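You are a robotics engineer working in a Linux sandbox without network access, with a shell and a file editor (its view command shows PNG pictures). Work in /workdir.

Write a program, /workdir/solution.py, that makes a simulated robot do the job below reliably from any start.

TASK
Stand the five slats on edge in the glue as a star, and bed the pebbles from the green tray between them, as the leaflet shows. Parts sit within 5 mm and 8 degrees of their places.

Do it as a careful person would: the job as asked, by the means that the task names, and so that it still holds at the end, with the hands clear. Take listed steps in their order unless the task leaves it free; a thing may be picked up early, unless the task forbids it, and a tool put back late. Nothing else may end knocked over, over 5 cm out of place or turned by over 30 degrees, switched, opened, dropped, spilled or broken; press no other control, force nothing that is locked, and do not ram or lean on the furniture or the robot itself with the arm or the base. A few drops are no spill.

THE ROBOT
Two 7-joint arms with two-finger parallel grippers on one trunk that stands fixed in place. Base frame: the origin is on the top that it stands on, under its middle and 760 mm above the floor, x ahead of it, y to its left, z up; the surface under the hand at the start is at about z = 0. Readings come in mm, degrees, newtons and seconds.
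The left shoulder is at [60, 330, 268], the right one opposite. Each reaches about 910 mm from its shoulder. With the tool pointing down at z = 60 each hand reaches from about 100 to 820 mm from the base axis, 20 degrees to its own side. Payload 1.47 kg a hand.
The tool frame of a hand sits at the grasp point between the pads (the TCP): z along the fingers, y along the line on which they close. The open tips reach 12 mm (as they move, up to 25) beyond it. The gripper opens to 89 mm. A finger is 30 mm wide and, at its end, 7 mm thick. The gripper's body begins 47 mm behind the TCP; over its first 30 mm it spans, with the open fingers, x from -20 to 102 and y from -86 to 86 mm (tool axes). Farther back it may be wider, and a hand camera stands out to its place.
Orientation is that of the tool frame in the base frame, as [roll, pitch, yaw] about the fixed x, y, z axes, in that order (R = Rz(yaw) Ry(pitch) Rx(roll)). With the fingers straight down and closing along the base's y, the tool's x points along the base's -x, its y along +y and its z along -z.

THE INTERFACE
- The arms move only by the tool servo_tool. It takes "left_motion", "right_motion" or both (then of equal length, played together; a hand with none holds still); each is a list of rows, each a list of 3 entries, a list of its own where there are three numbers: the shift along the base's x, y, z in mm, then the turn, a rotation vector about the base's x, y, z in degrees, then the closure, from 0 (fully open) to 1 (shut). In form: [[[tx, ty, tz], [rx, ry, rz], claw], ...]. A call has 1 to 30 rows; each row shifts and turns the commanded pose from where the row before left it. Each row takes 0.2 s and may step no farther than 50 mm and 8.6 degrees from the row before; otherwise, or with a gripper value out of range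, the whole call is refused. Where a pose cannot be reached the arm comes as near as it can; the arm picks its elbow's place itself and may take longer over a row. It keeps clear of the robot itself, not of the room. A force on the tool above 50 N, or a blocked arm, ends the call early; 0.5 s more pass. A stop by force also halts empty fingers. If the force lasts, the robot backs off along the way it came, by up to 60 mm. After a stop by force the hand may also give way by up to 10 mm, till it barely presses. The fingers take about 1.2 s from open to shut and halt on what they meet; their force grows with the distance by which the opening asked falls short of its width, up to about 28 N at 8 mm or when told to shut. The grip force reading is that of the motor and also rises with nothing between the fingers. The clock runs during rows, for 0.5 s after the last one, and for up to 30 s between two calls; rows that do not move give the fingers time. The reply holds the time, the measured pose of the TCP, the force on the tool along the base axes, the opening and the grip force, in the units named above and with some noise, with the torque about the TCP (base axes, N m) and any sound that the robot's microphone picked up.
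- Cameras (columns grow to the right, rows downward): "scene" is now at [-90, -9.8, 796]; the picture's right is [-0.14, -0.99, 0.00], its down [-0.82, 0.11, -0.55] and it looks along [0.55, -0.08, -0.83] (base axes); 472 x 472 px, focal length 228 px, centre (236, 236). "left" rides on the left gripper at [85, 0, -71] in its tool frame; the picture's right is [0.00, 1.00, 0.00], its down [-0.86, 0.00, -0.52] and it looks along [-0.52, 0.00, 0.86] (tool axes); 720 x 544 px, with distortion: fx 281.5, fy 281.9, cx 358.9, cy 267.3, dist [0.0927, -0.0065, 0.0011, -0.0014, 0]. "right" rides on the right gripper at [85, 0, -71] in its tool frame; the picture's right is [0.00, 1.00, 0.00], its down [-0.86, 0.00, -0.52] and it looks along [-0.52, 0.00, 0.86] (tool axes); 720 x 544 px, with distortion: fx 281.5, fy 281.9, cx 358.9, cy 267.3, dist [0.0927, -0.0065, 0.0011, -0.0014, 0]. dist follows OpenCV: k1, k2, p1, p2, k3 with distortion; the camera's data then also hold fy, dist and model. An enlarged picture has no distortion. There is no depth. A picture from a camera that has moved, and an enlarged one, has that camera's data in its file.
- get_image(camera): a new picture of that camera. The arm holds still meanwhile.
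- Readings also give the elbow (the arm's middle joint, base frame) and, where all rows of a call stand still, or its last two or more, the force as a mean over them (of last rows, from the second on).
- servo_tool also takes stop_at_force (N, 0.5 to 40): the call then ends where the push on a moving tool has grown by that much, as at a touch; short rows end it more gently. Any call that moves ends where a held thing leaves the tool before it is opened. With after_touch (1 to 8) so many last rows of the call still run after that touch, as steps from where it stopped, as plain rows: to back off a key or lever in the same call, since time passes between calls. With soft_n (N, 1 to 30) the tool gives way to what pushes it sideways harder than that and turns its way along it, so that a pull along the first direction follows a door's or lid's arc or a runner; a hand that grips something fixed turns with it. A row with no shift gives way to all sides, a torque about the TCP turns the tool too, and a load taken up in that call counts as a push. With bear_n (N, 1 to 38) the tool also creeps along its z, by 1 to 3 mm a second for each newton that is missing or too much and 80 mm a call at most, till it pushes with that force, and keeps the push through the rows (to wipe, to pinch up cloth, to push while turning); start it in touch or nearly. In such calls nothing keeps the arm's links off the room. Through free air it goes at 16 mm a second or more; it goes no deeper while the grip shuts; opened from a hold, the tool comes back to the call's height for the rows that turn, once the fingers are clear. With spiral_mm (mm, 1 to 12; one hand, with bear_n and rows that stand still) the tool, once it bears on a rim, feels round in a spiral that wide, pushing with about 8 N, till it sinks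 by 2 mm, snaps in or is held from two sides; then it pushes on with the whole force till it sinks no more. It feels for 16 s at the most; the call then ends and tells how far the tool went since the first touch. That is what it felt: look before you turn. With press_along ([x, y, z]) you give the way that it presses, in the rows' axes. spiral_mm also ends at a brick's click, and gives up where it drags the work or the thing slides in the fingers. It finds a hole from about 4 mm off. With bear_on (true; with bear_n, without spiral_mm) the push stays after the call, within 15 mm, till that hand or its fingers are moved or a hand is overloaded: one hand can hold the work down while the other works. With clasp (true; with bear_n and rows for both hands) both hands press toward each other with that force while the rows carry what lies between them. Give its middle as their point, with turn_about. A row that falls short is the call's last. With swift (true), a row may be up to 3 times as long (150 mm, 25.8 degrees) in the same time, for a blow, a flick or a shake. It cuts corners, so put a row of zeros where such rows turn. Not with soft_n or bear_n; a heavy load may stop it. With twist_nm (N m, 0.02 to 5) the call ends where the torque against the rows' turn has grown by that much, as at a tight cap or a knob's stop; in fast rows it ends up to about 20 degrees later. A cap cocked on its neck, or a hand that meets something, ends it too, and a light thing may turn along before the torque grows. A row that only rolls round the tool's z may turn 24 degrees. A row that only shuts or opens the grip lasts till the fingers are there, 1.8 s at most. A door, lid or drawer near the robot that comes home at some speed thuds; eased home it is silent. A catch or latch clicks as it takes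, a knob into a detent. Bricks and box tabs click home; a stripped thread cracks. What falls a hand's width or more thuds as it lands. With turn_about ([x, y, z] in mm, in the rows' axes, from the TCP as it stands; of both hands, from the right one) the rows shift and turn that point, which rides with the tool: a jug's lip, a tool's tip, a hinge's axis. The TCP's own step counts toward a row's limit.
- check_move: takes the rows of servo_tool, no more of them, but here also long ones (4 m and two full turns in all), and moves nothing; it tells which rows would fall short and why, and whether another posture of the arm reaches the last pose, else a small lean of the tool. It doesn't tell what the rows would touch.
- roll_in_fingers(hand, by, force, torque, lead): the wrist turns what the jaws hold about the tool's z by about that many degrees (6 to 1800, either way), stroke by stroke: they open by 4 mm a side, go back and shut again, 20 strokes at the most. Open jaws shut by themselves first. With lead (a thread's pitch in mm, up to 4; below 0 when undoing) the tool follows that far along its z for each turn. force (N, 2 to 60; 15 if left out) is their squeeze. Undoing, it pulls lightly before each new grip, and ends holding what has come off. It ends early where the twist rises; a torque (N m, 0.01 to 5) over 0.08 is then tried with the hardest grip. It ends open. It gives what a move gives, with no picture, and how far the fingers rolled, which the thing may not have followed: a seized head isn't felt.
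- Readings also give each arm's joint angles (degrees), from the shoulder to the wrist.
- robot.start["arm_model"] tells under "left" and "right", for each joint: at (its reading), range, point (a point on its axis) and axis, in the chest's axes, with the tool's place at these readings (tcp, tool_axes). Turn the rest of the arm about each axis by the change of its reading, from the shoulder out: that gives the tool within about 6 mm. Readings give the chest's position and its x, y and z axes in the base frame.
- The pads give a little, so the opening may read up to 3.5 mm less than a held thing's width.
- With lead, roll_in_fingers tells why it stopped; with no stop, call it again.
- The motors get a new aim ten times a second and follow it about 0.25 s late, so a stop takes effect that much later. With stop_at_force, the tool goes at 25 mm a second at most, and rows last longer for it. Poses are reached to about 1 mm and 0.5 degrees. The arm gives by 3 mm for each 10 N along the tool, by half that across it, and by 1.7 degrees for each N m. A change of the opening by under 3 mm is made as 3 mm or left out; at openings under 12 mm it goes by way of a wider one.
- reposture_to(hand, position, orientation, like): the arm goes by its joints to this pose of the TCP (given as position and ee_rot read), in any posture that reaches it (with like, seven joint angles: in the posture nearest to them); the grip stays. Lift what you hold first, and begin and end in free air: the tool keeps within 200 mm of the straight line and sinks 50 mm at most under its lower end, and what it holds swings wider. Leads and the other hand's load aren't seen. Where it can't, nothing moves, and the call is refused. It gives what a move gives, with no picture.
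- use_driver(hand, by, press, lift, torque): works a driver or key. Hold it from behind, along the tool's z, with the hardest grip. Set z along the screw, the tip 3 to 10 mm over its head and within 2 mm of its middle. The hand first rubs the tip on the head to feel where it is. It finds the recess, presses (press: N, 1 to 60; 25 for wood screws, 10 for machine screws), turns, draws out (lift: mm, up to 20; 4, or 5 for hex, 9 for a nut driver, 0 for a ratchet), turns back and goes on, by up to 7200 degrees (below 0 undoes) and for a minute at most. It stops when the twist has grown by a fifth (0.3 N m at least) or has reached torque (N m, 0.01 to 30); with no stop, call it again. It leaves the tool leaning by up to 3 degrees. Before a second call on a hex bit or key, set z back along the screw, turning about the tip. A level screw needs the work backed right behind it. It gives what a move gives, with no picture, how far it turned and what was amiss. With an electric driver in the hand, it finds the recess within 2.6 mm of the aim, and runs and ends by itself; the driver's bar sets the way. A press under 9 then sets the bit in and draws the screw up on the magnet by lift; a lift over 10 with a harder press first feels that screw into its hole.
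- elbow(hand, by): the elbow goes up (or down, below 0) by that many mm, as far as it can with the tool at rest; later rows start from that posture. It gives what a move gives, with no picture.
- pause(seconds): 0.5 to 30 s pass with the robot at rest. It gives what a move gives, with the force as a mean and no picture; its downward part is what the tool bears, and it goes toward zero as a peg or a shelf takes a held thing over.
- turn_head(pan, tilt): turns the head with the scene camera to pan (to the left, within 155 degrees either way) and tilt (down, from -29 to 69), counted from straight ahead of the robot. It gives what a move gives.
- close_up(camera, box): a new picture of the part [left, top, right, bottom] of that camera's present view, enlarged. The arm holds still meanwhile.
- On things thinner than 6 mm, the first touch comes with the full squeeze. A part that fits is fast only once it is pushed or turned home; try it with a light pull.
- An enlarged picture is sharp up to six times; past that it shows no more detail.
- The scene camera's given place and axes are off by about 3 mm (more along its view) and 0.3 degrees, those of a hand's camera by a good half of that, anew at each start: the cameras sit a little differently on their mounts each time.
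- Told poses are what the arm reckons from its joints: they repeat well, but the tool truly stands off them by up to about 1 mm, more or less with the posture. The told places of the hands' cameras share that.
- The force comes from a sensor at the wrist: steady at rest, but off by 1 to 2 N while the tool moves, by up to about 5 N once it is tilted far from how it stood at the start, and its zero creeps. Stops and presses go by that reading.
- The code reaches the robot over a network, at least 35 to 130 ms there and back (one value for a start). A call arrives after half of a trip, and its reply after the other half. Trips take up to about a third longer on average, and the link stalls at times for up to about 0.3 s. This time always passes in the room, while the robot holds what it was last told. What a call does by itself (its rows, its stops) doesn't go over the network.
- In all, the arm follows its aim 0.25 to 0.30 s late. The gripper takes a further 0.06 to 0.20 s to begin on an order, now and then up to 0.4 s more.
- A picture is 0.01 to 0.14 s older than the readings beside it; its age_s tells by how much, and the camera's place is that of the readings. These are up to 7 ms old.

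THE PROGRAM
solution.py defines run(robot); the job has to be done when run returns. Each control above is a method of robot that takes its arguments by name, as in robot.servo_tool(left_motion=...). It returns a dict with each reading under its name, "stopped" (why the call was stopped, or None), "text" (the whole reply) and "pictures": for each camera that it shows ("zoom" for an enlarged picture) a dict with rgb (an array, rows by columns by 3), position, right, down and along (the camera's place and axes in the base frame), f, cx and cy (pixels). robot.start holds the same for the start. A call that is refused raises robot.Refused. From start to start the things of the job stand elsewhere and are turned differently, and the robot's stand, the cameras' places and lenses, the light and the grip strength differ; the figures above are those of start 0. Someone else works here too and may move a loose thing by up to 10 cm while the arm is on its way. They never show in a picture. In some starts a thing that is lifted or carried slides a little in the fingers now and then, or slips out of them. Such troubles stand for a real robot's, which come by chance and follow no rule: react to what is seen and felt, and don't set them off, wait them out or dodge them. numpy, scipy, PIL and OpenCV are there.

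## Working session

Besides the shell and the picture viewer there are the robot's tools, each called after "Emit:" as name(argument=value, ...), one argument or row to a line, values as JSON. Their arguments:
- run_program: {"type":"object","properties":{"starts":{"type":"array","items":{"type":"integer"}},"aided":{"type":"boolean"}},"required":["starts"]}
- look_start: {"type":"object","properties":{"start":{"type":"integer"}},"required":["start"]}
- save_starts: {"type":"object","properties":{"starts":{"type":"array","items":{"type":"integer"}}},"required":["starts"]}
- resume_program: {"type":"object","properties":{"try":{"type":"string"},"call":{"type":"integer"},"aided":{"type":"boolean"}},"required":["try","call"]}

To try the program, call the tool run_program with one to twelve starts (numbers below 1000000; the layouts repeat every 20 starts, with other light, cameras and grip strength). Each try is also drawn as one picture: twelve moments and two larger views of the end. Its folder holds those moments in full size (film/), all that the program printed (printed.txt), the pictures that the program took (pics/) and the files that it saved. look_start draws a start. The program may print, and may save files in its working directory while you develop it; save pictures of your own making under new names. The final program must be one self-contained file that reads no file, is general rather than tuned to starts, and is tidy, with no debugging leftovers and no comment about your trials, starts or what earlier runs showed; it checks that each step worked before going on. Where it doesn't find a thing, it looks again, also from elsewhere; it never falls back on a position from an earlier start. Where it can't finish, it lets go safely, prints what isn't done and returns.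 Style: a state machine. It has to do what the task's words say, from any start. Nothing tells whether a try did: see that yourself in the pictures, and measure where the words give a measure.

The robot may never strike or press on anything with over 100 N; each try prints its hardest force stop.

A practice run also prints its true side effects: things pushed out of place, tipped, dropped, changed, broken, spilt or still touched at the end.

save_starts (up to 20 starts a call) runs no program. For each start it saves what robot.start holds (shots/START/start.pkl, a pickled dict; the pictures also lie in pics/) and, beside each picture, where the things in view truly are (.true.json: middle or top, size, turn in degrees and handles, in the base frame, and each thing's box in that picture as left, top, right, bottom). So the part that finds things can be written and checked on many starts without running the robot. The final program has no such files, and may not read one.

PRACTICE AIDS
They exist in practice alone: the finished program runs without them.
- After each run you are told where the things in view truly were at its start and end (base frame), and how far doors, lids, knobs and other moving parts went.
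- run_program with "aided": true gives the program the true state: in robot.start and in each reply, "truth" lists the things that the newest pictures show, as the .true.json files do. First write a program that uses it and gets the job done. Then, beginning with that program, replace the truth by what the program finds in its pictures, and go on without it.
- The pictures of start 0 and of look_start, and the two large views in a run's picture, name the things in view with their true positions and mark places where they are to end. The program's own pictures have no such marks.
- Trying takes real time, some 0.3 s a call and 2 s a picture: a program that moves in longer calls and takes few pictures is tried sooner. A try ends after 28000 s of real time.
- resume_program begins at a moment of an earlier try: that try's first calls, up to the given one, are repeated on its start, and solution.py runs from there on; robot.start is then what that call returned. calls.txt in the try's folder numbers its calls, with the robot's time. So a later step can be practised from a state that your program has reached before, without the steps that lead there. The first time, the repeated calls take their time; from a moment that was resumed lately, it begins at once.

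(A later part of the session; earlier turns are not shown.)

View /workdir/tmp/scenes0.png

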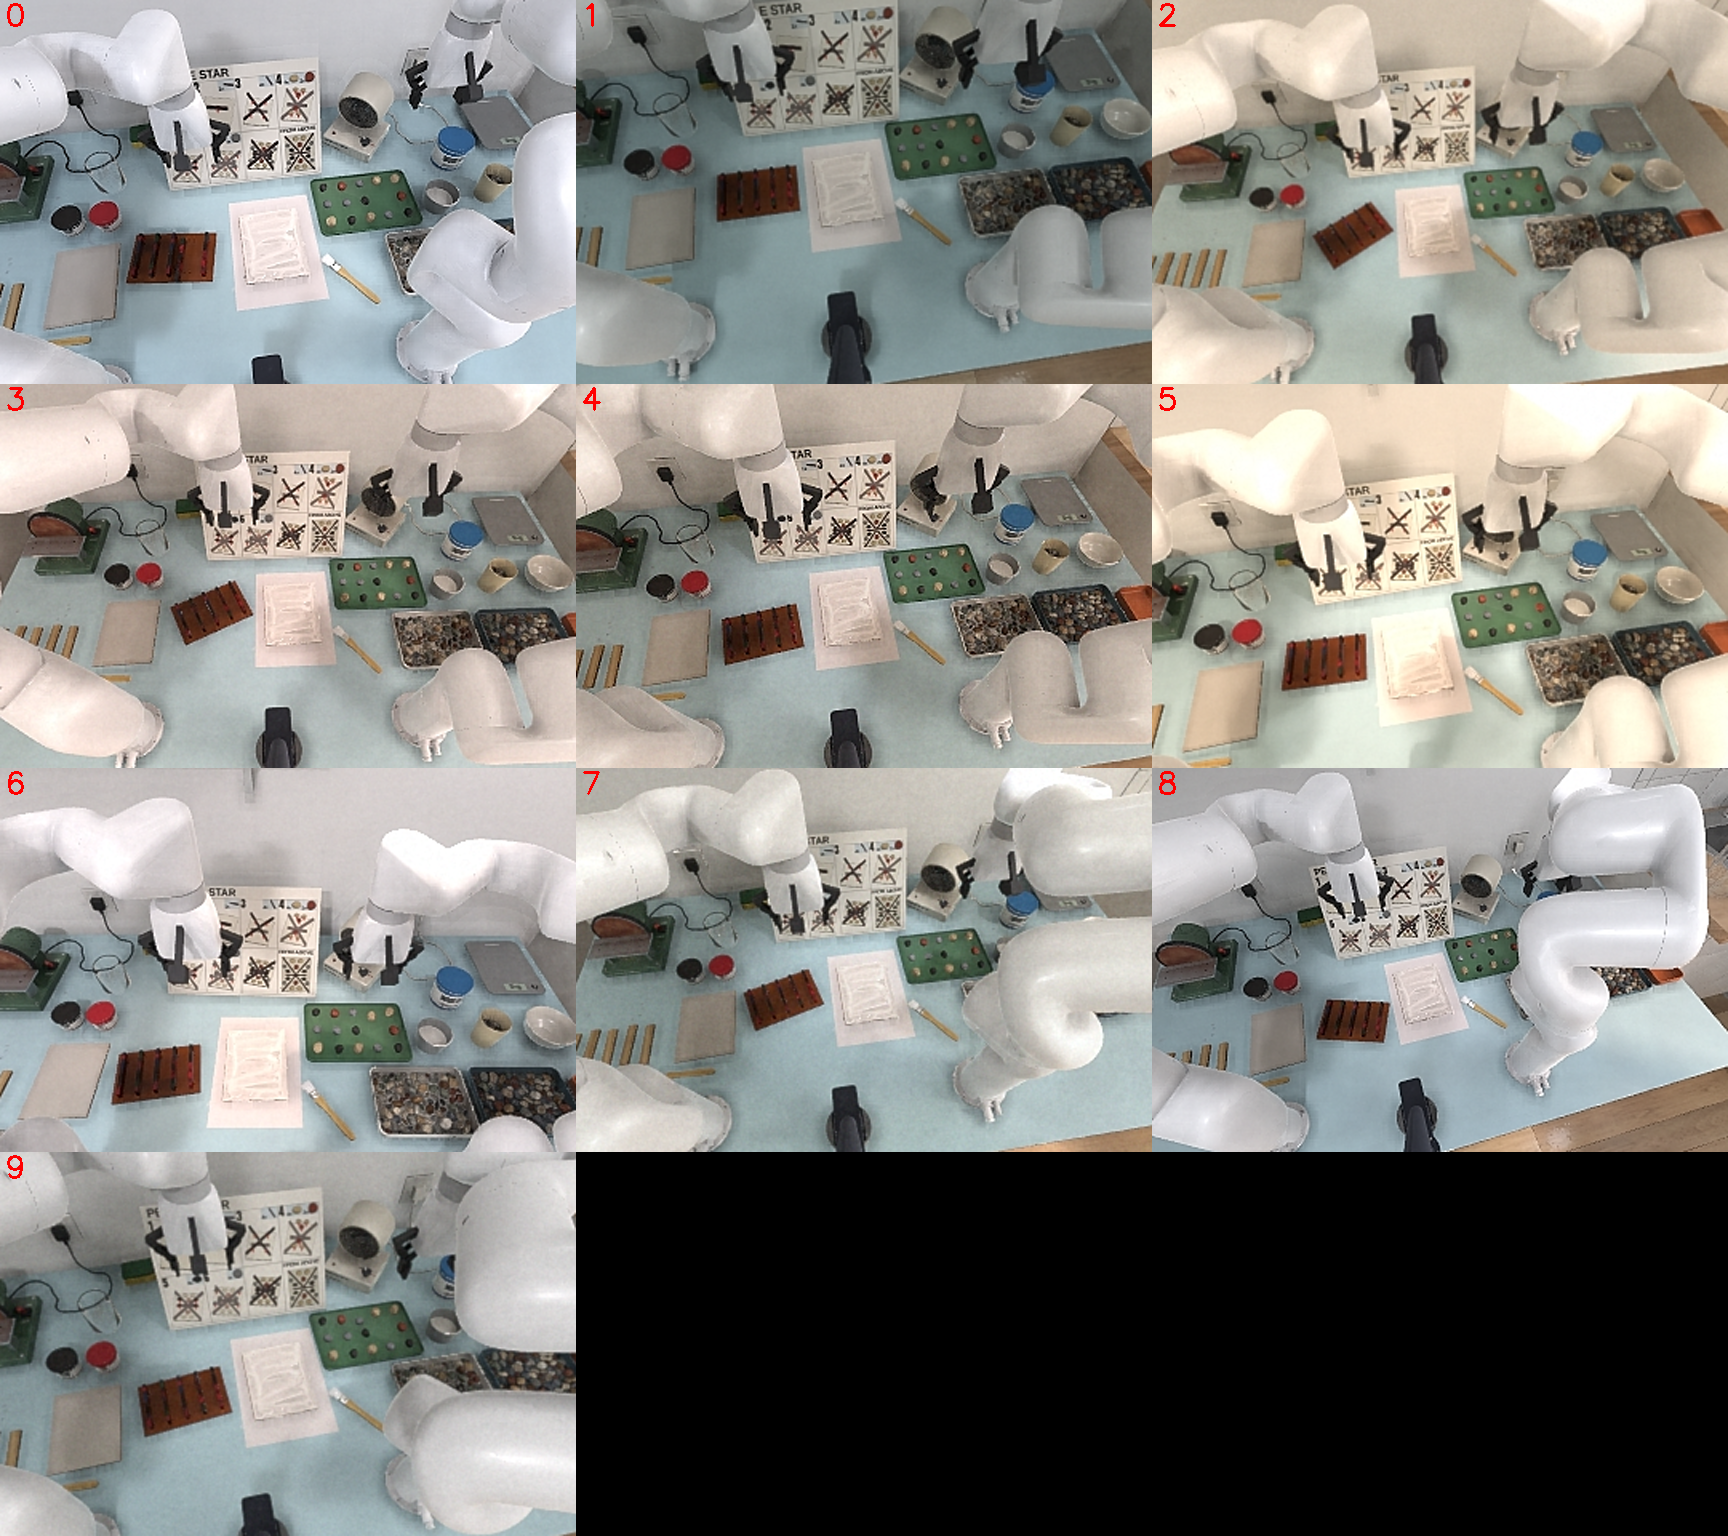

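View /workdir/tmp/scenes1.png

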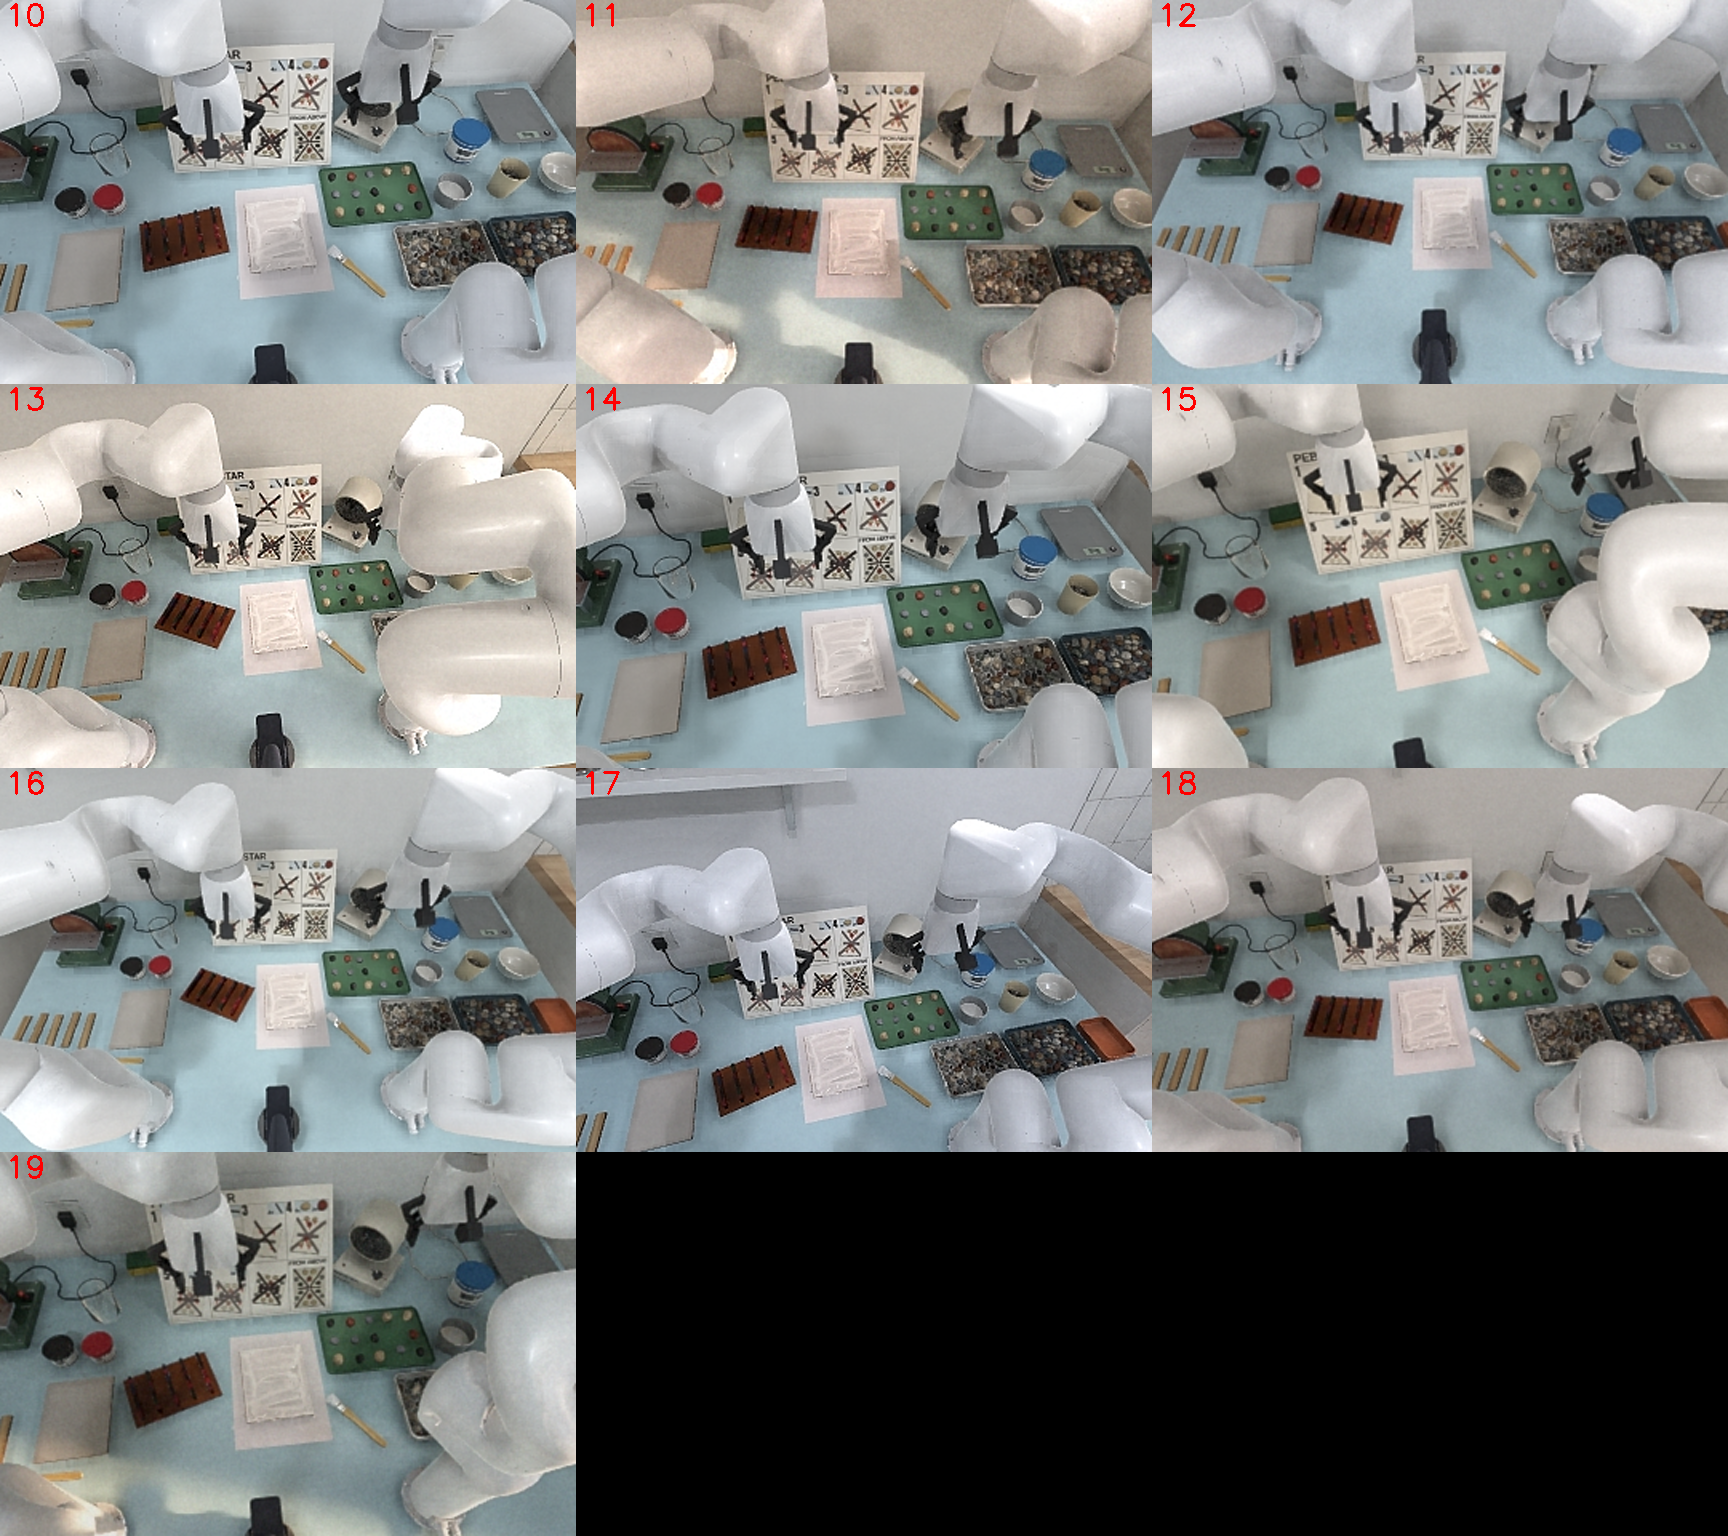

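```bash
cd /workdir; python3 -c "
import json,pickle
for s in range(20):
    al={}
    for c in ['scene','left','right']:
        for t in json.load(open(f'shots/{s}/pics/000_{c}.true.json'))['things']:
            al[(t['name'],tuple(t['centre']))]=t
    d=pickle.load(open(f'shots/{s}/start.pkl','rb'))
    print(s,d['left_position'],d['left_ee_rot'],d['right_position'],d['left_joint angles'],d['right_joint angles'], set(k[0] for k in al), len(al))
    print('   ',[(t['centre'][:2],t['yaw']) for t in al.values() if 'slat' in t['name']])
    if s<4: print('   ',[(t['centre'][:2],t['size'],t['yaw']) for t in al.values() if 'slat' not in t['name']])
"
```

```text
0 [451.3, 103.3, 239.0] [180.0, 0.0, -179.9] [492.8, -417.0, 291.0] [26.8, -3.6, 3.2, 119.2, 0.3, 64.4, -150.1] [-55.0, -9.7, 40.5, 114.3, 6.5, 73.1, 163.3] {'oval pebble', 'painted slat'} 16
    [([364.0, 277.0], -97.0), ([360.0, 237.0], -97.0), ([355.0, 197.0], -97.0), ([339.0, 176.0], 82.0), ([346.0, 118.0], -97.0)]
    [([504.0, -254.0], [28.0, 24.0, 18.0], -5.0), ([450.0, -403.0], [28.0, 24.0, 18.0], 4.0), ([509.0, -402.0], [28.0, 23.0, 17.0], -11.0), ([395.0, -302.0], [28.0, 23.0, 17.0], -10.0), ([509.0, -349.0], [28.0, 23.0, 17.0], -10.0), ([396.0, -201.0], [28.0, 23.0, 17.0], 4.0), ([508.0, -202.0], [26.0, 20.0, 16.0], -23.0), ([393.0, -253.0], [26.0, 20.0, 16.0], -20.0), ([396.0, -403.0], [26.0, 20.0, 16.0], -15.0), ([449.0, -303.0], [26.0, 20.0, 16.0], 12.0), ([448.0, -253.0], [22.0, 21.0, 15.0], 16.0)]
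1 [449.2, 111.7, 262.7] [179.9, 0.0, 180.0] [348.3, -304.9, 334.5] [26.5, -5.7, 2.7, 117.5, 0.2, 68.2, -150.9] [70.9, -55.4, -38.4, 129.4, -31.1, 97.9, -138.0] {'oval pebble', 'painted slat'} 16
    [([376.0, 253.0], -90.0), ([376.0, 213.0], -90.0), ([376.0, 173.0], -90.0), ([376.0, 133.0], -90.0), ([377.0, 93.0], -90.0)]
    [([504.0, -254.0], [28.0, 24.0, 18.0], -5.0), ([450.0, -403.0], [28.0, 24.0, 18.0], 4.0), ([509.0, -402.0], [28.0, 23.0, 17.0], -11.0), ([395.0, -302.0], [28.0, 23.0, 17.0], -10.0), ([509.0, -350.0], [28.0, 23.0, 17.0], -10.0), ([396.0, -201.0], [28.0, 23.0, 17.0], 4.0), ([507.0, -202.0], [26.0, 20.0, 16.0], -23.0), ([393.0, -253.0], [26.0, 20.0, 16.0], -20.0), ([396.0, -403.0], [26.0, 20.0, 16.0], -15.0), ([449.0, -303.0], [26.0, 20.0, 16.0], 12.0), ([448.0, -253.0], [22.0, 21.0, 15.0], 16.0)]
2 [384.4, 75.0, 292.7] [-179.9, 0.0, 180.0] [395.5, -240.2, 305.7] [39.6, -12.8, -1.4, 119.8, -0.3, 72.9, -141.6] [75.4, -40.2, -44.2, 127.3, -27.0, 84.6, -138.4] {'oval pebble', 'painted slat'} 16
    [([308.0, 251.0], -58.0), ([329.0, 217.0], -58.0), ([350.0, 183.0], -58.0), ([371.0, 149.0], -58.0), ([392.0, 115.0], -58.0)]
    [([504.0, -254.0], [28.0, 24.0, 18.0], -5.0), ([450.0, -403.0], [28.0, 24.0, 18.0], 4.0), ([509.0, -402.0], [28.0, 23.0, 17.0], -11.0), ([395.0, -302.0], [28.0, 23.0, 17.0], -10.0), ([509.0, -350.0], [28.0, 23.0, 17.0], -10.0), ([396.0, -201.0], [28.0, 23.0, 17.0], 4.0), ([507.0, -202.0], [26.0, 20.0, 16.0], -23.0), ([393.0, -253.0], [26.0, 20.0, 16.0], -20.0), ([396.0, -403.0], [26.0, 20.0, 16.0], -15.0), ([449.0, -303.0], [26.0, 20.0, 16.0], 12.0), ([448.0, -253.0], [22.0, 21.0, 15.0], 16.0)]
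3 [454.7, 87.5, 273.6] [-180.0, 0.0, -180.0] [412.6, -275.3, 330.7] [28.5, -2.7, 3.0, 112.4, 0.1, 70.2, -148.5] [85.6, -48.5, -50.1, 120.4, -35.2, 94.6, -135.9] {'oval pebble', 'painted slat'} 16
    [([336.0, 251.0], -64.0), ([353.0, 215.0], -64.0), ([370.0, 179.0], -64.0), ([388.0, 143.0], -64.0), ([405.0, 107.0], -64.0)]
    [([504.0, -254.0], [28.0, 24.0, 18.0], -5.0), ([450.0, -403.0], [28.0, 24.0, 18.0], 4.0), ([509.0, -402.0], [28.0, 23.0, 17.0], -11.0), ([395.0, -302.0], [28.0, 23.0, 17.0], -10.0), ([509.0, -350.0], [28.0, 23.0, 17.0], -10.0), ([396.0, -201.0], [28.0, 23.0, 17.0], 4.0), ([507.0, -202.0], [26.0, 20.0, 16.0], -23.0), ([393.0, -253.0], [26.0, 20.0, 16.0], -20.0), ([396.0, -403.0], [26.0, 20.0, 16.0], -15.0), ([449.0, -303.0], [26.0, 20.0, 16.0], 12.0), ([448.0, -253.0], [22.0, 21.0, 15.0], 16.0)]
4 [384.0, 76.5, 321.3] [-180.0, 0.0, 180.0] [381.4, -261.7, 333.8] [39.8, -13.2, -1.6, 115.5, -0.4, 77.7, -141.7] [73.6, -44.2, -41.1, 125.1, -27.4, 91.0, -139.0] {'oval pebble', 'painted slat'} 16
    [([312.0, 267.0], -83.0), ([317.0, 227.0], -83.0), ([322.0, 187.0], -83.0), ([326.0, 147.0], -83.0), ([331.0, 108.0], -83.0)]
5 [384.8, 72.4, 307.3] [-180.0, 0.0, 180.0] [398.7, -234.9, 327.0] [39.8, -12.6, -1.3, 117.2, -0.3, 75.4, -141.4] [76.0, -38.3, -43.3, 123.2, -25.3, 87.0, -139.1] {'oval pebble', 'painted slat'} 16
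    [([389.0, 255.0], -92.0), ([388.0, 215.0], -92.0), ([387.0, 175.0], -92.0), ([385.0, 135.0], -92.0), ([384.0, 95.0], -92.0)]
6 [365.2, 142.2, 333.7] [180.0, 0.1, 180.0] [421.8, -190.4, 265.9] [61.4, -26.0, -23.4, 122.3, -10.2, 81.9, -138.4] [81.0, -29.1, -50.4, 127.2, -23.0, 73.7, -138.8] {'oval pebble', 'painted slat'} 16
    [([319.0, 367.0], -82.0), ([325.0, 327.0], -82.0), ([331.0, 287.0], -82.0), ([337.0, 248.0], -82.0), ([342.0, 208.0], -82.0)]
7 [389.4, 45.5, 287.2] [179.9, 0.0, -179.9] [440.1, -385.5, 271.8] [40.3, -8.3, 0.5, 116.2, 0.1, 72.2, -139.1] [-58.4, -25.5, 42.6, 127.3, 17.7, 72.9, 156.0] {'oval pebble', 'painted slat'} 16
    [([345.0, 219.0], -74.0), ([356.0, 181.0], -74.0), ([367.0, 142.0], -74.0), ([379.0, 104.0], -74.0), ([390.0, 65.0], -74.0)]
8 [462.7, 20.7, 294.9] [-179.9, 0.2, 179.9] [438.6, -467.0, 274.4] [26.0, 5.6, 12.2, 99.4, -1.3, 75.0, -141.6] [-76.8, -23.4, 49.0, 123.6, 18.2, 73.1, 144.3] {'oval pebble', 'painted slat'} 16
    [([337.0, 202.0], -108.0), ([325.0, 164.0], -108.0), ([312.0, 126.0], -108.0), ([300.0, 88.0], -108.0), ([288.0, 50.0], -108.0)]
9 [462.5, 28.4, 296.4] [-180.0, 0.0, -179.9] [363.1, -373.3, 313.6] [23.6, 4.8, 13.8, 100.2, -1.2, 75.2, -142.2] [-47.5, -40.0, 28.1, 132.7, 17.7, 84.1, 152.9] {'oval pebble', 'painted slat'} 16
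    [([334.0, 210.0], -83.0), ([339.0, 171.0], -83.0), ([344.0, 131.0], -83.0), ([349.0, 91.0], -83.0), ([354.0, 51.0], -83.0)]
10 [387.6, 57.5, 299.9] [-179.8, 0.1, -180.0] [400.2, -232.8, 327.8] [35.4, -10.4, 4.0, 116.3, 0.8, 73.9, -141.0] [76.3, -37.9, -43.5, 122.8, -25.1, 86.8, -139.0] {'oval pebble', 'painted slat'} 16
    [([356.0, 261.0], -81.0), ([362.0, 222.0], -81.0), ([369.0, 183.0], -81.0), ([375.0, 143.0], -81.0), ([382.0, 104.0], -81.0)]
11 [453.7, 91.7, 270.8] [180.0, 0.0, 179.8] [398.1, -237.2, 313.5] [30.8, -3.2, 0.4, 113.4, 0.0, 69.8, -149.0] [63.9, -33.3, -37.0, 126.2, -19.5, 81.9, -145.3] {'oval pebble', 'painted slat'} 16
    [([399.0, 299.0], -95.0), ([396.0, 259.0], -95.0), ([392.0, 219.0], -95.0), ([388.0, 179.0], -95.0), ([385.0, 139.0], -95.0)]
12 [386.9, 60.4, 287.1] [-180.0, 0.0, 179.9] [400.6, -231.4, 296.0] [39.9, -10.5, -0.4, 118.5, -0.1, 72.1, -140.5] [76.7, -38.7, -45.7, 127.8, -26.9, 82.3, -138.1] {'oval pebble', 'painted slat'} 16
    [([378.0, 272.0], -104.0), ([369.0, 233.0], -104.0), ([359.0, 194.0], -104.0), ([350.0, 155.0], -104.0), ([341.0, 116.0], -104.0)]
13 [385.0, 71.9, 293.1] [-180.0, 0.0, 180.0] [413.9, -336.1, 255.2] [39.7, -12.3, -1.2, 119.2, -0.3, 73.1, -141.3] [-58.1, -36.5, 46.6, 133.9, 26.6, 74.9, 154.7] {'oval pebble', 'painted slat'} 16
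    [([422.0, 259.0], -115.0), ([405.0, 223.0], -115.0), ([388.0, 187.0], -115.0), ([371.0, 151.0], -115.0), ([354.0, 115.0], -115.0)]
14 [389.4, 47.3, 303.1] [-180.0, 0.0, -179.9] [385.2, -256.6, 310.0] [40.3, -8.8, 0.3, 114.1, 0.0, 74.7, -139.3] [73.4, -43.6, -42.7, 128.5, -28.0, 86.9, -138.7] {'oval pebble', 'painted slat'} 16
    [([355.0, 260.0], -78.0), ([363.0, 221.0], -78.0), ([372.0, 182.0], -78.0), ([380.0, 142.0], -78.0), ([388.0, 103.0], -78.0)]
15 [502.5, 15.4, 272.4] [180.0, 0.0, -180.0] [438.4, -467.2, 288.9] [14.3, 14.0, 24.1, 93.5, -5.9, 73.8, -140.6] [-64.6, -19.5, 38.8, 121.9, 12.6, 73.9, 149.0] {'oval pebble', 'painted slat'} 16
    [([372.0, 208.0], -84.0), ([375.0, 168.0], -84.0), ([379.0, 128.0], -84.0), ([383.0, 88.0], -84.0), ([387.0, 49.0], -84.0)]
16 [382.6, 83.2, 305.4] [180.0, 0.0, -180.0] [370.0, -278.5, 333.9] [36.9, -14.2, 0.4, 119.0, 0.1, 75.2, -142.7] [71.5, -47.7, -39.7, 126.9, -28.3, 93.0, -139.4] {'oval pebble', 'painted slat'} 16
    [([423.0, 250.0], -116.0), ([406.0, 213.0], -116.0), ([389.0, 177.0], -116.0), ([372.0, 141.0], -116.0), ([355.0, 105.0], -116.0)]
17 [386.9, 58.3, 313.4] [-179.9, 0.0, -180.0] [359.7, -291.7, 337.2] [35.6, -10.6, 3.7, 114.3, 0.7, 76.3, -140.9] [70.2, -50.7, -38.6, 127.7, -29.0, 95.3, -139.5] {'oval pebble', 'painted slat'} 16
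    [([330.0, 257.0], -76.0), ([340.0, 218.0], -76.0), ([349.0, 179.0], -76.0), ([358.0, 140.0], -76.0), ([368.0, 101.0], -76.0)]
18 [387.0, 59.3, 318.9] [-179.9, 0.1, 179.9] [409.8, -331.6, 266.9] [35.9, -10.8, 3.4, 113.6, 0.7, 77.1, -141.0] [66.5, -44.7, -50.7, 132.1, -33.4, 81.6, -149.0] {'oval pebble', 'painted slat'} 16
    [([401.0, 263.0], -100.0), ([394.0, 223.0], -100.0), ([386.0, 184.0], -100.0), ([379.0, 145.0], -100.0), ([372.0, 105.0], -100.0)]
19 [387.5, 55.1, 314.1] [-179.8, 0.1, -180.0] [478.6, -371.1, 292.5] [35.4, -10.2, 4.2, 113.7, 0.8, 76.3, -140.7] [-60.7, -18.0, 48.4, 118.0, 13.9, 74.6, 162.4] {'oval pebble', 'painted slat'} 16
    [([341.0, 268.0], -72.0), ([354.0, 230.0], -72.0), ([366.0, 192.0], -72.0), ([379.0, 154.0], -72.0), ([391.0, 116.0], -72.0)]
```

Emit:
look_start(
  start=2,
)

```text
time: 0.0
left_position: [384.4, 75.0, 292.7]
left_ee_rot: [-179.9, 0.0, 180.0]
left_force: [0.0, 0.0, 0.0]
left_wrist_torque: [0.0, 0.0, 0.0]
left_opening: 88.7
left_grip_force: 0.2
left_joint angles: [39.6, -12.8, -1.4, 119.8, -0.3, 72.9, -141.6]
left_elbow: [49.9, 339.9, 564.8]
right_position: [395.5, -240.2, 305.7]
right_ee_rot: [-180.0, 0.1, -180.0]
right_force: [0.0, 0.0, 0.0]
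right_wrist_torque: [0.0, 0.0, 0.0]
right_opening: 88.7
right_grip_force: 0.0
right_joint angles: [75.4, -40.2, -44.2, 127.3, -27.0, 84.6, -138.4]
right_elbow: [55.0, -494.7, 516.1]
chest position: [-0.0, 0.0, 267.8]
chest axes: [[1.0, -0.0002, 0.0], [0.0002, 1.0, 0.0], [0.0, 0.0, 1.0]]
head pan, tilt: [-6.0, 59.2]
pictures: runs/002_start2/pics/000_scene.png, runs/002_start2/pics/000_right.png, runs/002_start2/pics/000_left.png
```

View /workdir/runs/002_start2/pics/000_left.png

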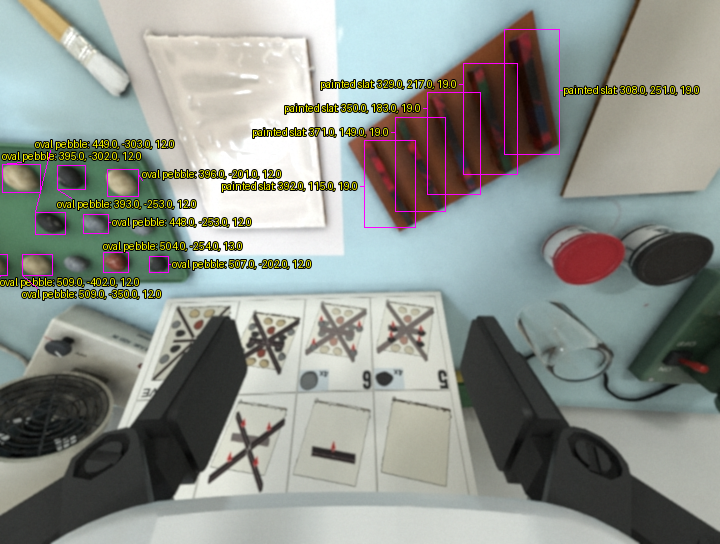

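```bash
cd /workdir; cat > lib0.py <<'EOF'
import numpy as np, cv2, pickle
from scipy.spatial.transform import Rotation as Rot
DOWN=np.diag([-1.,1.,-1.])
def Rz(a): return Rot.from_euler('z',a,degrees=True).as_matrix()
def Ry(a): return Rot.from_euler('y',a,degrees=True).as_matrix()
class Rb:
    def __init__(s,robot):
        s.r=robot; s.last=robot.start; s.claw={'left':0.,'right':0.}; s.n=0
    def pose(s,h):
        return np.array(s.last[h+'_position'],float), Rot.from_euler('xyz',s.last[h+'_ee_rot'],degrees=True).as_matrix()
    def move(s,h,p=None,R=None,claw=None,step=40,rs=8,hold=0,**kw):
        p0,R0=s.pose(h)
        p=p0 if p is None else np.array(p,float); R=R0 if R is None else R
        if claw is not None: s.claw[h]=claw
        d=p-p0; rv=Rot.from_matrix(R@R0.T).as_rotvec(degrees=True)
        n=int(max(1,np.ceil(np.linalg.norm(d)/step),np.ceil(np.linalg.norm(rv)/rs)))
        rows=[[list(map(float,d/n)),list(map(float,rv/n)),s.claw[h]]]*n+[[[0,0,0],[0,0,0],s.claw[h]]]*hold
        for i in range(0,len(rows),30):
            s.last=s.r.servo_tool(**{h+'_motion':rows[i:i+30]},**kw)
        q,Q=s.pose(h)
        print('move',h,p.round(1),'->',q,s.last[h+'_ee_rot'],'F',s.last[h+'_force'],'op',s.last[h+'_opening'],'gf',s.last[h+'_grip_force'],'stop',s.last['stopped'],'t',s.last['time'],list(s.last.get('pictures',{}).keys()))
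        return s.last
    def save(s,name,pic):
        pickle.dump(pic,open(name+'.pkl','wb'))
    def img(s,cam,name):
        r=s.r.get_image(camera=cam); s.save(name,r['pictures'][cam]); return r['pictures'][cam]
    def zoom(s,cam,box,name):
        r=s.r.close_up(camera=cam,box=[int(b) for b in box]); s.save(name,r['pictures']['zoom']); print(name,r['text'][:300]); return r['pictures']['zoom']
EOF
cat lib0.py > solution.py; cat >> solution.py <<'EOF'
def run(robot):
    b=Rb(robot)
    b.move('right',[400,-330,300])
    b.move('left',[440,-10,280],Ry(-30)@DOWN)
    print(b.last['text'])
    b.img('left','leaf')
    b.zoom('left',[160,40,560,340],'leafz')
    b.move('left',[400,330,300],DOWN)
    b.img('scene','scene')
    b.zoom('scene',[150,100,310,260],'scenez')
    b.zoom('scene',[130,180,350,330],'scenez2')
EOF
```

```text
(no output)
```

Emit:
run_program(
  starts=[2],
  aided=true,
)

```text
start 2: the program ran to its end; ended at 7 s after 8 calls; force stops 0; side effects: none; picture: runs/003_start2/film.png
truly, at the start (base frame, mm): painted slat middle [308.0, 251.0, 19.0], turned -58.0 degrees; painted slat middle [329.0, 217.0, 19.0], turned -58.0 degrees; painted slat middle [350.0, 183.0, 19.0], turned -58.0 degrees; painted slat middle [371.0, 149.0, 19.0], turned -58.0 degrees; painted slat middle [392.0, 115.0, 19.0], turned -58.0 degrees; oval pebble middle [504.0, -254.0, 13.0], turned -5.0 degrees; oval pebble middle [450.0, -403.0, 13.0], turned 4.0 degrees; oval pebble middle [509.0, -402.0, 12.0], turned -11.0 degrees; oval pebble middle [395.0, -302.0, 12.0], turned -10.0 degrees; oval pebble middle [509.0, -350.0, 12.0], turned -10.0 degrees; oval pebble middle [396.0, -201.0, 12.0], turned 4.0 degrees; oval pebble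 middle [507.0, -202.0, 12.0], turned -23.0 degrees; oval pebble middle [393.0, -253.0, 12.0], turned -20.0 degrees; oval pebble middle [396.0, -403.0, 12.0], turned -15.0 degrees; oval pebble middle [449.0, -303.0, 12.0], turned 12.0 degrees; oval pebble middle [448.0, -253.0, 12.0], turned 16.0 degrees
truly, at the end (base frame, mm): painted slat middle [308.0, 251.0, 19.0], turned -58.0 degrees; painted slat middle [329.0, 217.0, 19.0], turned -58.0 degrees; painted slat middle [350.0, 183.0, 19.0], turned -58.0 degrees; painted slat middle [371.0, 149.0, 19.0], turned -58.0 degrees; painted slat middle [392.0, 115.0, 19.0], turned -58.0 degrees; oval pebble middle [504.0, -254.0, 13.0], turned -5.0 degrees; oval pebble middle [450.0, -403.0, 13.0], turned 4.0 degrees; oval pebble middle [509.0, -402.0, 12.0], turned -11.0 degrees; oval pebble middle [395.0, -302.0, 12.0], turned -10.0 degrees; oval pebble middle [509.0, -350.0, 12.0], turned -10.0 degrees; oval pebble middle [396.0, -201.0, 12.0], turned 4.0 degrees; oval pebble middle [507.0, -202.0, 12.0], turned -23.0 degrees; oval pebble middle [393.0, -253.0, 12.0], turned -20.0 degrees; oval pebble middle [396.0, -403.0, 12.0], turned -15.0 degrees; oval pebble middle [449.0, -303.0, 12.0], turned 12.0 degrees; oval pebble middle [448.0, -253.0, 12.0], turned 16.0 degrees
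move right [ 400. -330.  300.] -> [ 399.5 -329.7  299.7] [179.9, 0.1, -180.0] F [0.1, 0.2, 0.0] op 88.7 gf 0.0 stop None t 1.4 []
move left [440. -10. 280.] -> [440.1  -9.6 279.7] [180.0, 29.7, -179.7] F [-0.5, 0.0, -0.1] op 88.7 gf 0.0 stop None t 3.1 []
time: 3.1
left_position: [440.1, -9.6, 279.7]
left_ee_rot: [180.0, 29.7, -179.7]
left_force: [-0.5, 0.0, -0.1]
left_wrist_torque: [-0.01, -0.07, 0.0]
left_opening: 88.7
left_grip_force: 0.0
left_joint angles: [39.1, -7.2, 9.8, 124.1, -29.3, 46.6, -113.5]
left_elbow: [66.2, 314.1, 565.0]
right_position: [399.8, -329.3, 299.7]
right_ee_rot: [-180.0, 0.1, -180.0]
right_force: [0.2, 0.2, 0.1]
right_wrist_torque: [-0.03, 0.04, 0.0]
right_opening: 88.7
right_grip_force: 0.1
right_joint angles: [67.9, -47.4, -47.3, 128.6, -32.8, 88.1, -147.1]
right_elbow: [24.3, -521.9, 493.0]
left joints allow a turn about the tool's z of: [60.0, -290.0]
chest position: [-0.0, 0.0, 267.8]
chest axes: [[1.0, 0.0, 0.0], [0.0, 1.0, 0.0], [0.0, 0.0, 1.0]]
head pan, tilt: [-6.0, 59.2]
leafz 1.88 times; it has an f, cx and cy of its own
move left [400. 330. 300.] -> [399.2 329.7 300.1] [-179.8, 0.6, 179.6] F [-0.1, -0.1, 0.2] op 88.7 gf 0.0 stop None t 6.1 []
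scenez 2.95 times; it has an f, cx and cy of its own
scenez2 2.15 times; it has an f, cx and cy of its own
```

```bash
cd /workdir; ls -R runs/003_start2; cat runs/003_start2/calls.txt
```

```text
runs/003_start2:
calls.txt
film
film.png
leaf.pkl
leafz.pkl
pics
printed.txt
scene.pkl
scenez.pkl
scenez2.pkl
solution.py

runs/003_start2/film:
00_0s.png
01_0s.png
02_6s.png
03_6s.png
04_6s.png
05_6s.png
06_6s.png
07_6s.png
08_6s.png
09_6s.png
10_7s.png
11_7s.png

runs/003_start2/pics:
000_left.json
000_left.png
000_right.json
000_right.png
000_scene.json
000_scene.png
003_left.json
003_left.png
004_zoom.json
004_zoom.png
007_scene.json
007_scene.png
008_zoom.json
008_zoom.png
009_zoom.json
009_zoom.png
1 1.4 s servo_tool
2 3.1 s servo_tool
3 3.3 s get_image
4 3.5 s close_up
5 6.1 s servo_tool
6 6.3 s get_image
7 6.4 s close_up
8 6.6 s close_up
```

View /workdir/runs/003_start2/film.png

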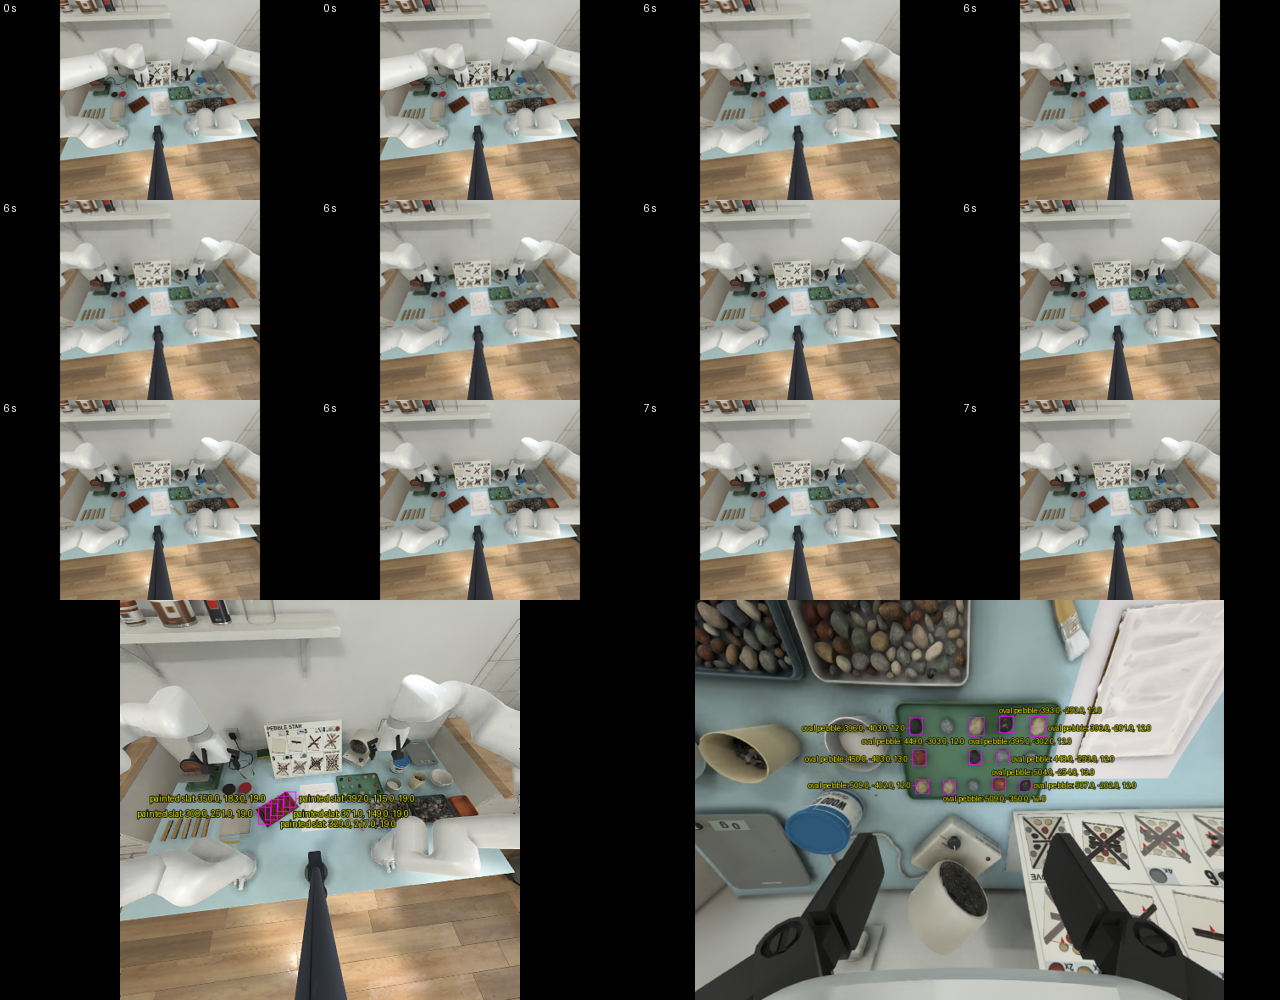

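```bash
cd /workdir; python3 -c "
import cv2
a=cv2.imread('runs/003_start2/pics/004_zoom.png'); print(a.shape)
cv2.imwrite('tmp/a.png',cv2.resize(cv2.rotate(a,cv2.ROTATE_180),None,fx=1.6,fy=1.6,interpolation=cv2.INTER_CUBIC))
"; cat runs/003_start2/pics/004_zoom.json
```

```text
(546, 720, 3)
{"position": [331.2, -9.3, 298.9], "right": [-0.0024, 1.0, -0.0009], "down": [0.4867, 0.0019, 0.8736], "along": [0.8736, 0.0017, -0.4867], "f": 530.4, "cx": 357.1, "cy": 408.8, "age_s": 0.034}
```

View /workdir/tmp/a.png

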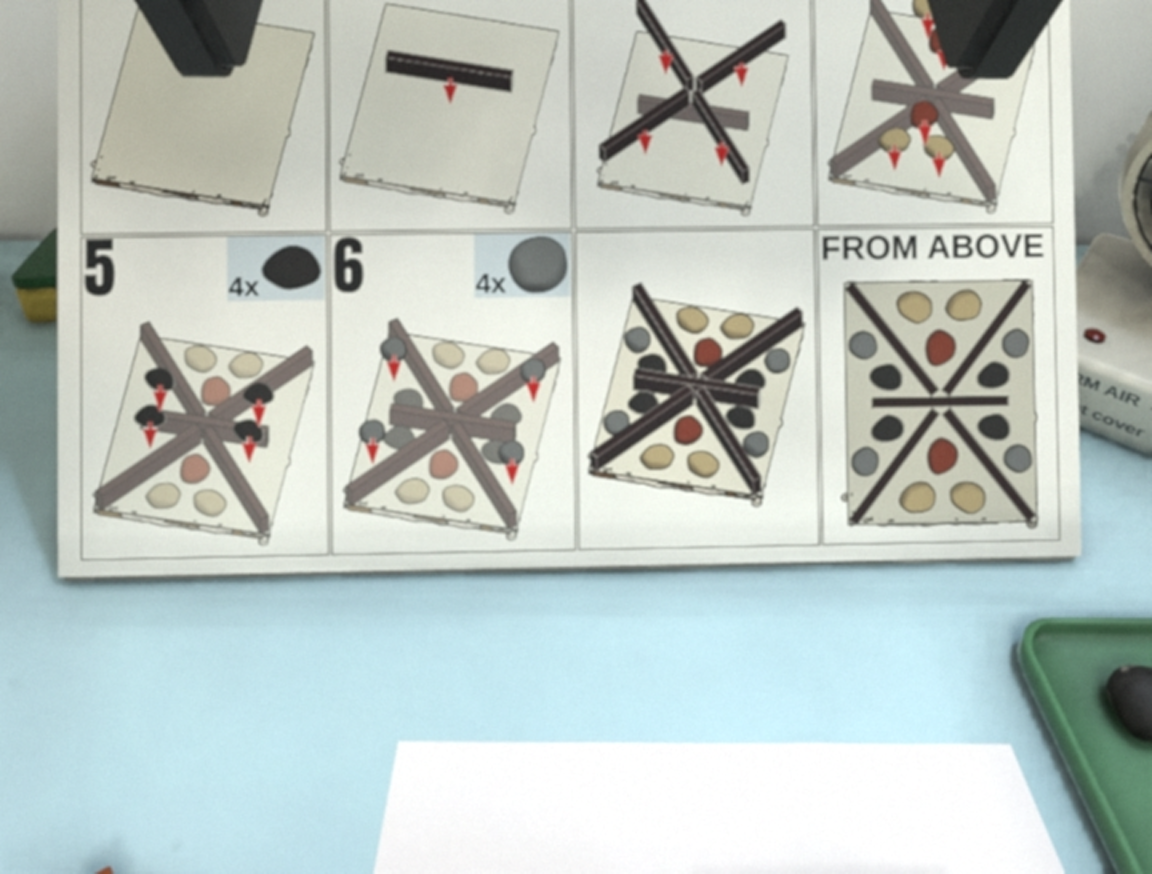

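```bash
cd /workdir; cat >> lib0.py <<'EOF'
def project(pic,P):
    P=np.atleast_2d(np.array(P,float))-pic['position']
    x=P@pic['right'];y=P@pic['down'];z=P@pic['along']
    x=x/z;y=y/z
    if 'dist' in pic and pic['dist'] is not None:
        k1,k2,p1,p2,k3=pic['dist'];r=x*x+y*y;g=1+k1*r+k2*r*r+k3*r**3
        x,y=x*g+2*p1*x*y+p2*(r+2*x*x),y*g+p1*(r+2*y*y)+2*p2*x*y
    return np.c_[pic['f']*x+pic['cx'],pic.get('fy',pic['f'])*y+pic['cy']]
def boxof(pic,P,m=0):
    u=project(pic,P); return [max(0,u[:,0].min()-m),max(0,u[:,1].min()-m),min(pic['rgb'].shape[1],u[:,0].max()+m),min(pic['rgb'].shape[0],u[:,1].max()+m)]
EOF
cat lib0.py > solution.py; cat >> solution.py <<'EOF'
def run(robot):
    b=Rb(robot)
    b.move('right',[400,-400,300])
    b.move('left',[460,-10,340],Ry(-45)@DOWN)
    p=b.img('left','leaf')
    b.zoom('left',[190,40,530,297],'leafz')
    b.move('left',[480,-110,260],Ry(-48)@DOWN)
    p=b.img('left','leaf2')
    b.zoom('left',[270,80,450,216],'leafz2')
    b.zoom('left',[270,150,450,286],'leafz3')
    b.move('left',[400,-50,240],DOWN)
    p=b.img('left','board')
    b.zoom('left',boxof(p,[[230,-170,0],[230,60,0],[500,60,0]]),'boardz')
    b.move('left',[330,-50,200],Ry(31)@DOWN)
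    p=b.img('left','board2')
    b.zoom('left',boxof(p,[[230,-170,0],[230,60,0],[500,60,0]]),'boardz2')
    b.move('left',[400,180,200],DOWN)
    p=b.img('left','rack')
    b.zoom('left',boxof(p,[[250,50,0],[250,310,0],[460,310,0]]),'rackz')
    b.move('right',[500,-300,200])
    p=b.img('right','tray')
    b.zoom('right',boxof(p,[[350,-450,0],[350,-160,0],[550,-160,0]]),'trayz')
EOF
```

```text
(no output)
```

Emit:
run_program(
  starts=[2],
  aided=true,
)

```text
start 2: the program ran to its end; ended at 16 s after 20 calls; force stops 0; side effects: none; picture: runs/004_start2/film.png
truly, at the start (base frame, mm): painted slat middle [308.0, 251.0, 19.0], turned -58.0 degrees; painted slat middle [329.0, 217.0, 19.0], turned -58.0 degrees; painted slat middle [350.0, 183.0, 19.0], turned -58.0 degrees; painted slat middle [371.0, 149.0, 19.0], turned -58.0 degrees; painted slat middle [392.0, 115.0, 19.0], turned -58.0 degrees; oval pebble middle [504.0, -254.0, 13.0], turned -5.0 degrees; oval pebble middle [450.0, -403.0, 13.0], turned 4.0 degrees; oval pebble middle [509.0, -402.0, 12.0], turned -11.0 degrees; oval pebble middle [395.0, -302.0, 12.0], turned -10.0 degrees; oval pebble middle [509.0, -350.0, 12.0], turned -10.0 degrees; oval pebble middle [396.0, -201.0, 12.0], turned 4.0 degrees; oval pebble middle [507.0, -202.0, 12.0], turned -23.0 degrees; oval pebble middle [393.0, -253.0, 12.0], turned -20.0 degrees; oval pebble middle [396.0, -403.0, 12.0], turned -15.0 degrees; oval pebble middle [449.0, -303.0, 12.0], turned 12.0 degrees; oval pebble middle [448.0, -253.0, 12.0], turned 16.0 degrees
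truly, at the end (base frame, mm): painted slat middle [308.0, 251.0, 19.0], turned -58.0 degrees; painted slat middle [329.0, 217.0, 19.0], turned -58.0 degrees; painted slat middle [350.0, 183.0, 19.0], turned -58.0 degrees; painted slat middle [371.0, 149.0, 19.0], turned -58.0 degrees; painted slat middle [392.0, 115.0, 19.0], turned -58.0 degrees; oval pebble middle [504.0, -254.0, 13.0], turned -5.0 degrees; oval pebble middle [450.0, -403.0, 13.0], turned 4.0 degrees; oval pebble middle [509.0, -402.0, 12.0], turned -11.0 degrees; oval pebble middle [395.0, -302.0, 12.0], turned -10.0 degrees; oval pebble middle [509.0, -350.0, 12.0], turned -10.0 degrees; oval pebble middle [396.0, -201.0, 12.0], turned 4.0 degrees; oval pebble middle [507.0, -202.0, 12.0], turned -23.0 degrees; oval pebble middle [393.0, -253.0, 12.0], turned -20.0 degrees; oval pebble middle [396.0, -403.0, 12.0], turned -15.0 degrees; oval pebble middle [449.0, -303.0, 12.0], turned 12.0 degrees; oval pebble middle [448.0, -253.0, 12.0], turned 16.0 degrees
move right [ 400. -400.  300.] -> [ 400.  -400.5  299.8] [179.8, 0.1, -180.0] F [0.2, 0.2, 0.1] op 88.7 gf 0.0 stop None t 1.5 []
move left [460. -10. 340.] -> [459.6 -10.3 341.2] [180.0, 44.9, -179.8] F [-0.6, 0.4, 0.2] op 88.7 gf 0.0 stop None t 3.5 []
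leafz 2.19 times; it has an f, cx and cy of its own
move left [ 480. -110.  260.] -> [ 480.2 -109.   259.7] [179.8, 48.2, 179.8] F [-0.2, 0.1, 0.1] op 88.7 gf 0.0 stop None t 6.2 []
leafz2 4.05 times; it has an f, cx and cy of its own
leafz3 4.04 times; it has an f, cx and cy of its own
move left [400. -50. 240.] -> [400.3 -50.3 239.4] [-179.9, -0.2, 179.9] F [-0.4, 0.0, 0.0] op 88.7 gf 0.1 stop None t 9.6 []
boardz 2.20 times; it has an f, cx and cy of its own
move left [330. -50. 200.] -> [329.3 -51.  200. ] [179.9, -30.7, 179.9] F [0.1, 0.1, 0.0] op 88.7 gf 0.1 stop None t 11.5 []
boardz2 2.18 times; it has an f, cx and cy of its own
move left [400. 180. 200.] -> [400.1 181.6 200.3] [-179.5, -0.3, -179.9] F [-0.1, 0.1, 0.0] op 88.7 gf 0.1 stop None t 13.9 []
rackz 1.84 times; it has an f, cx and cy of its own
move right [ 500. -300.  200.] -> [ 499.2 -299.8  200.4] [-179.9, -0.2, 180.0] F [-0.1, 0.0, 0.0] op 88.7 gf 0.0 stop None t 16.0 []
trayz 1.64 times; it has an f, cx and cy of its own
```

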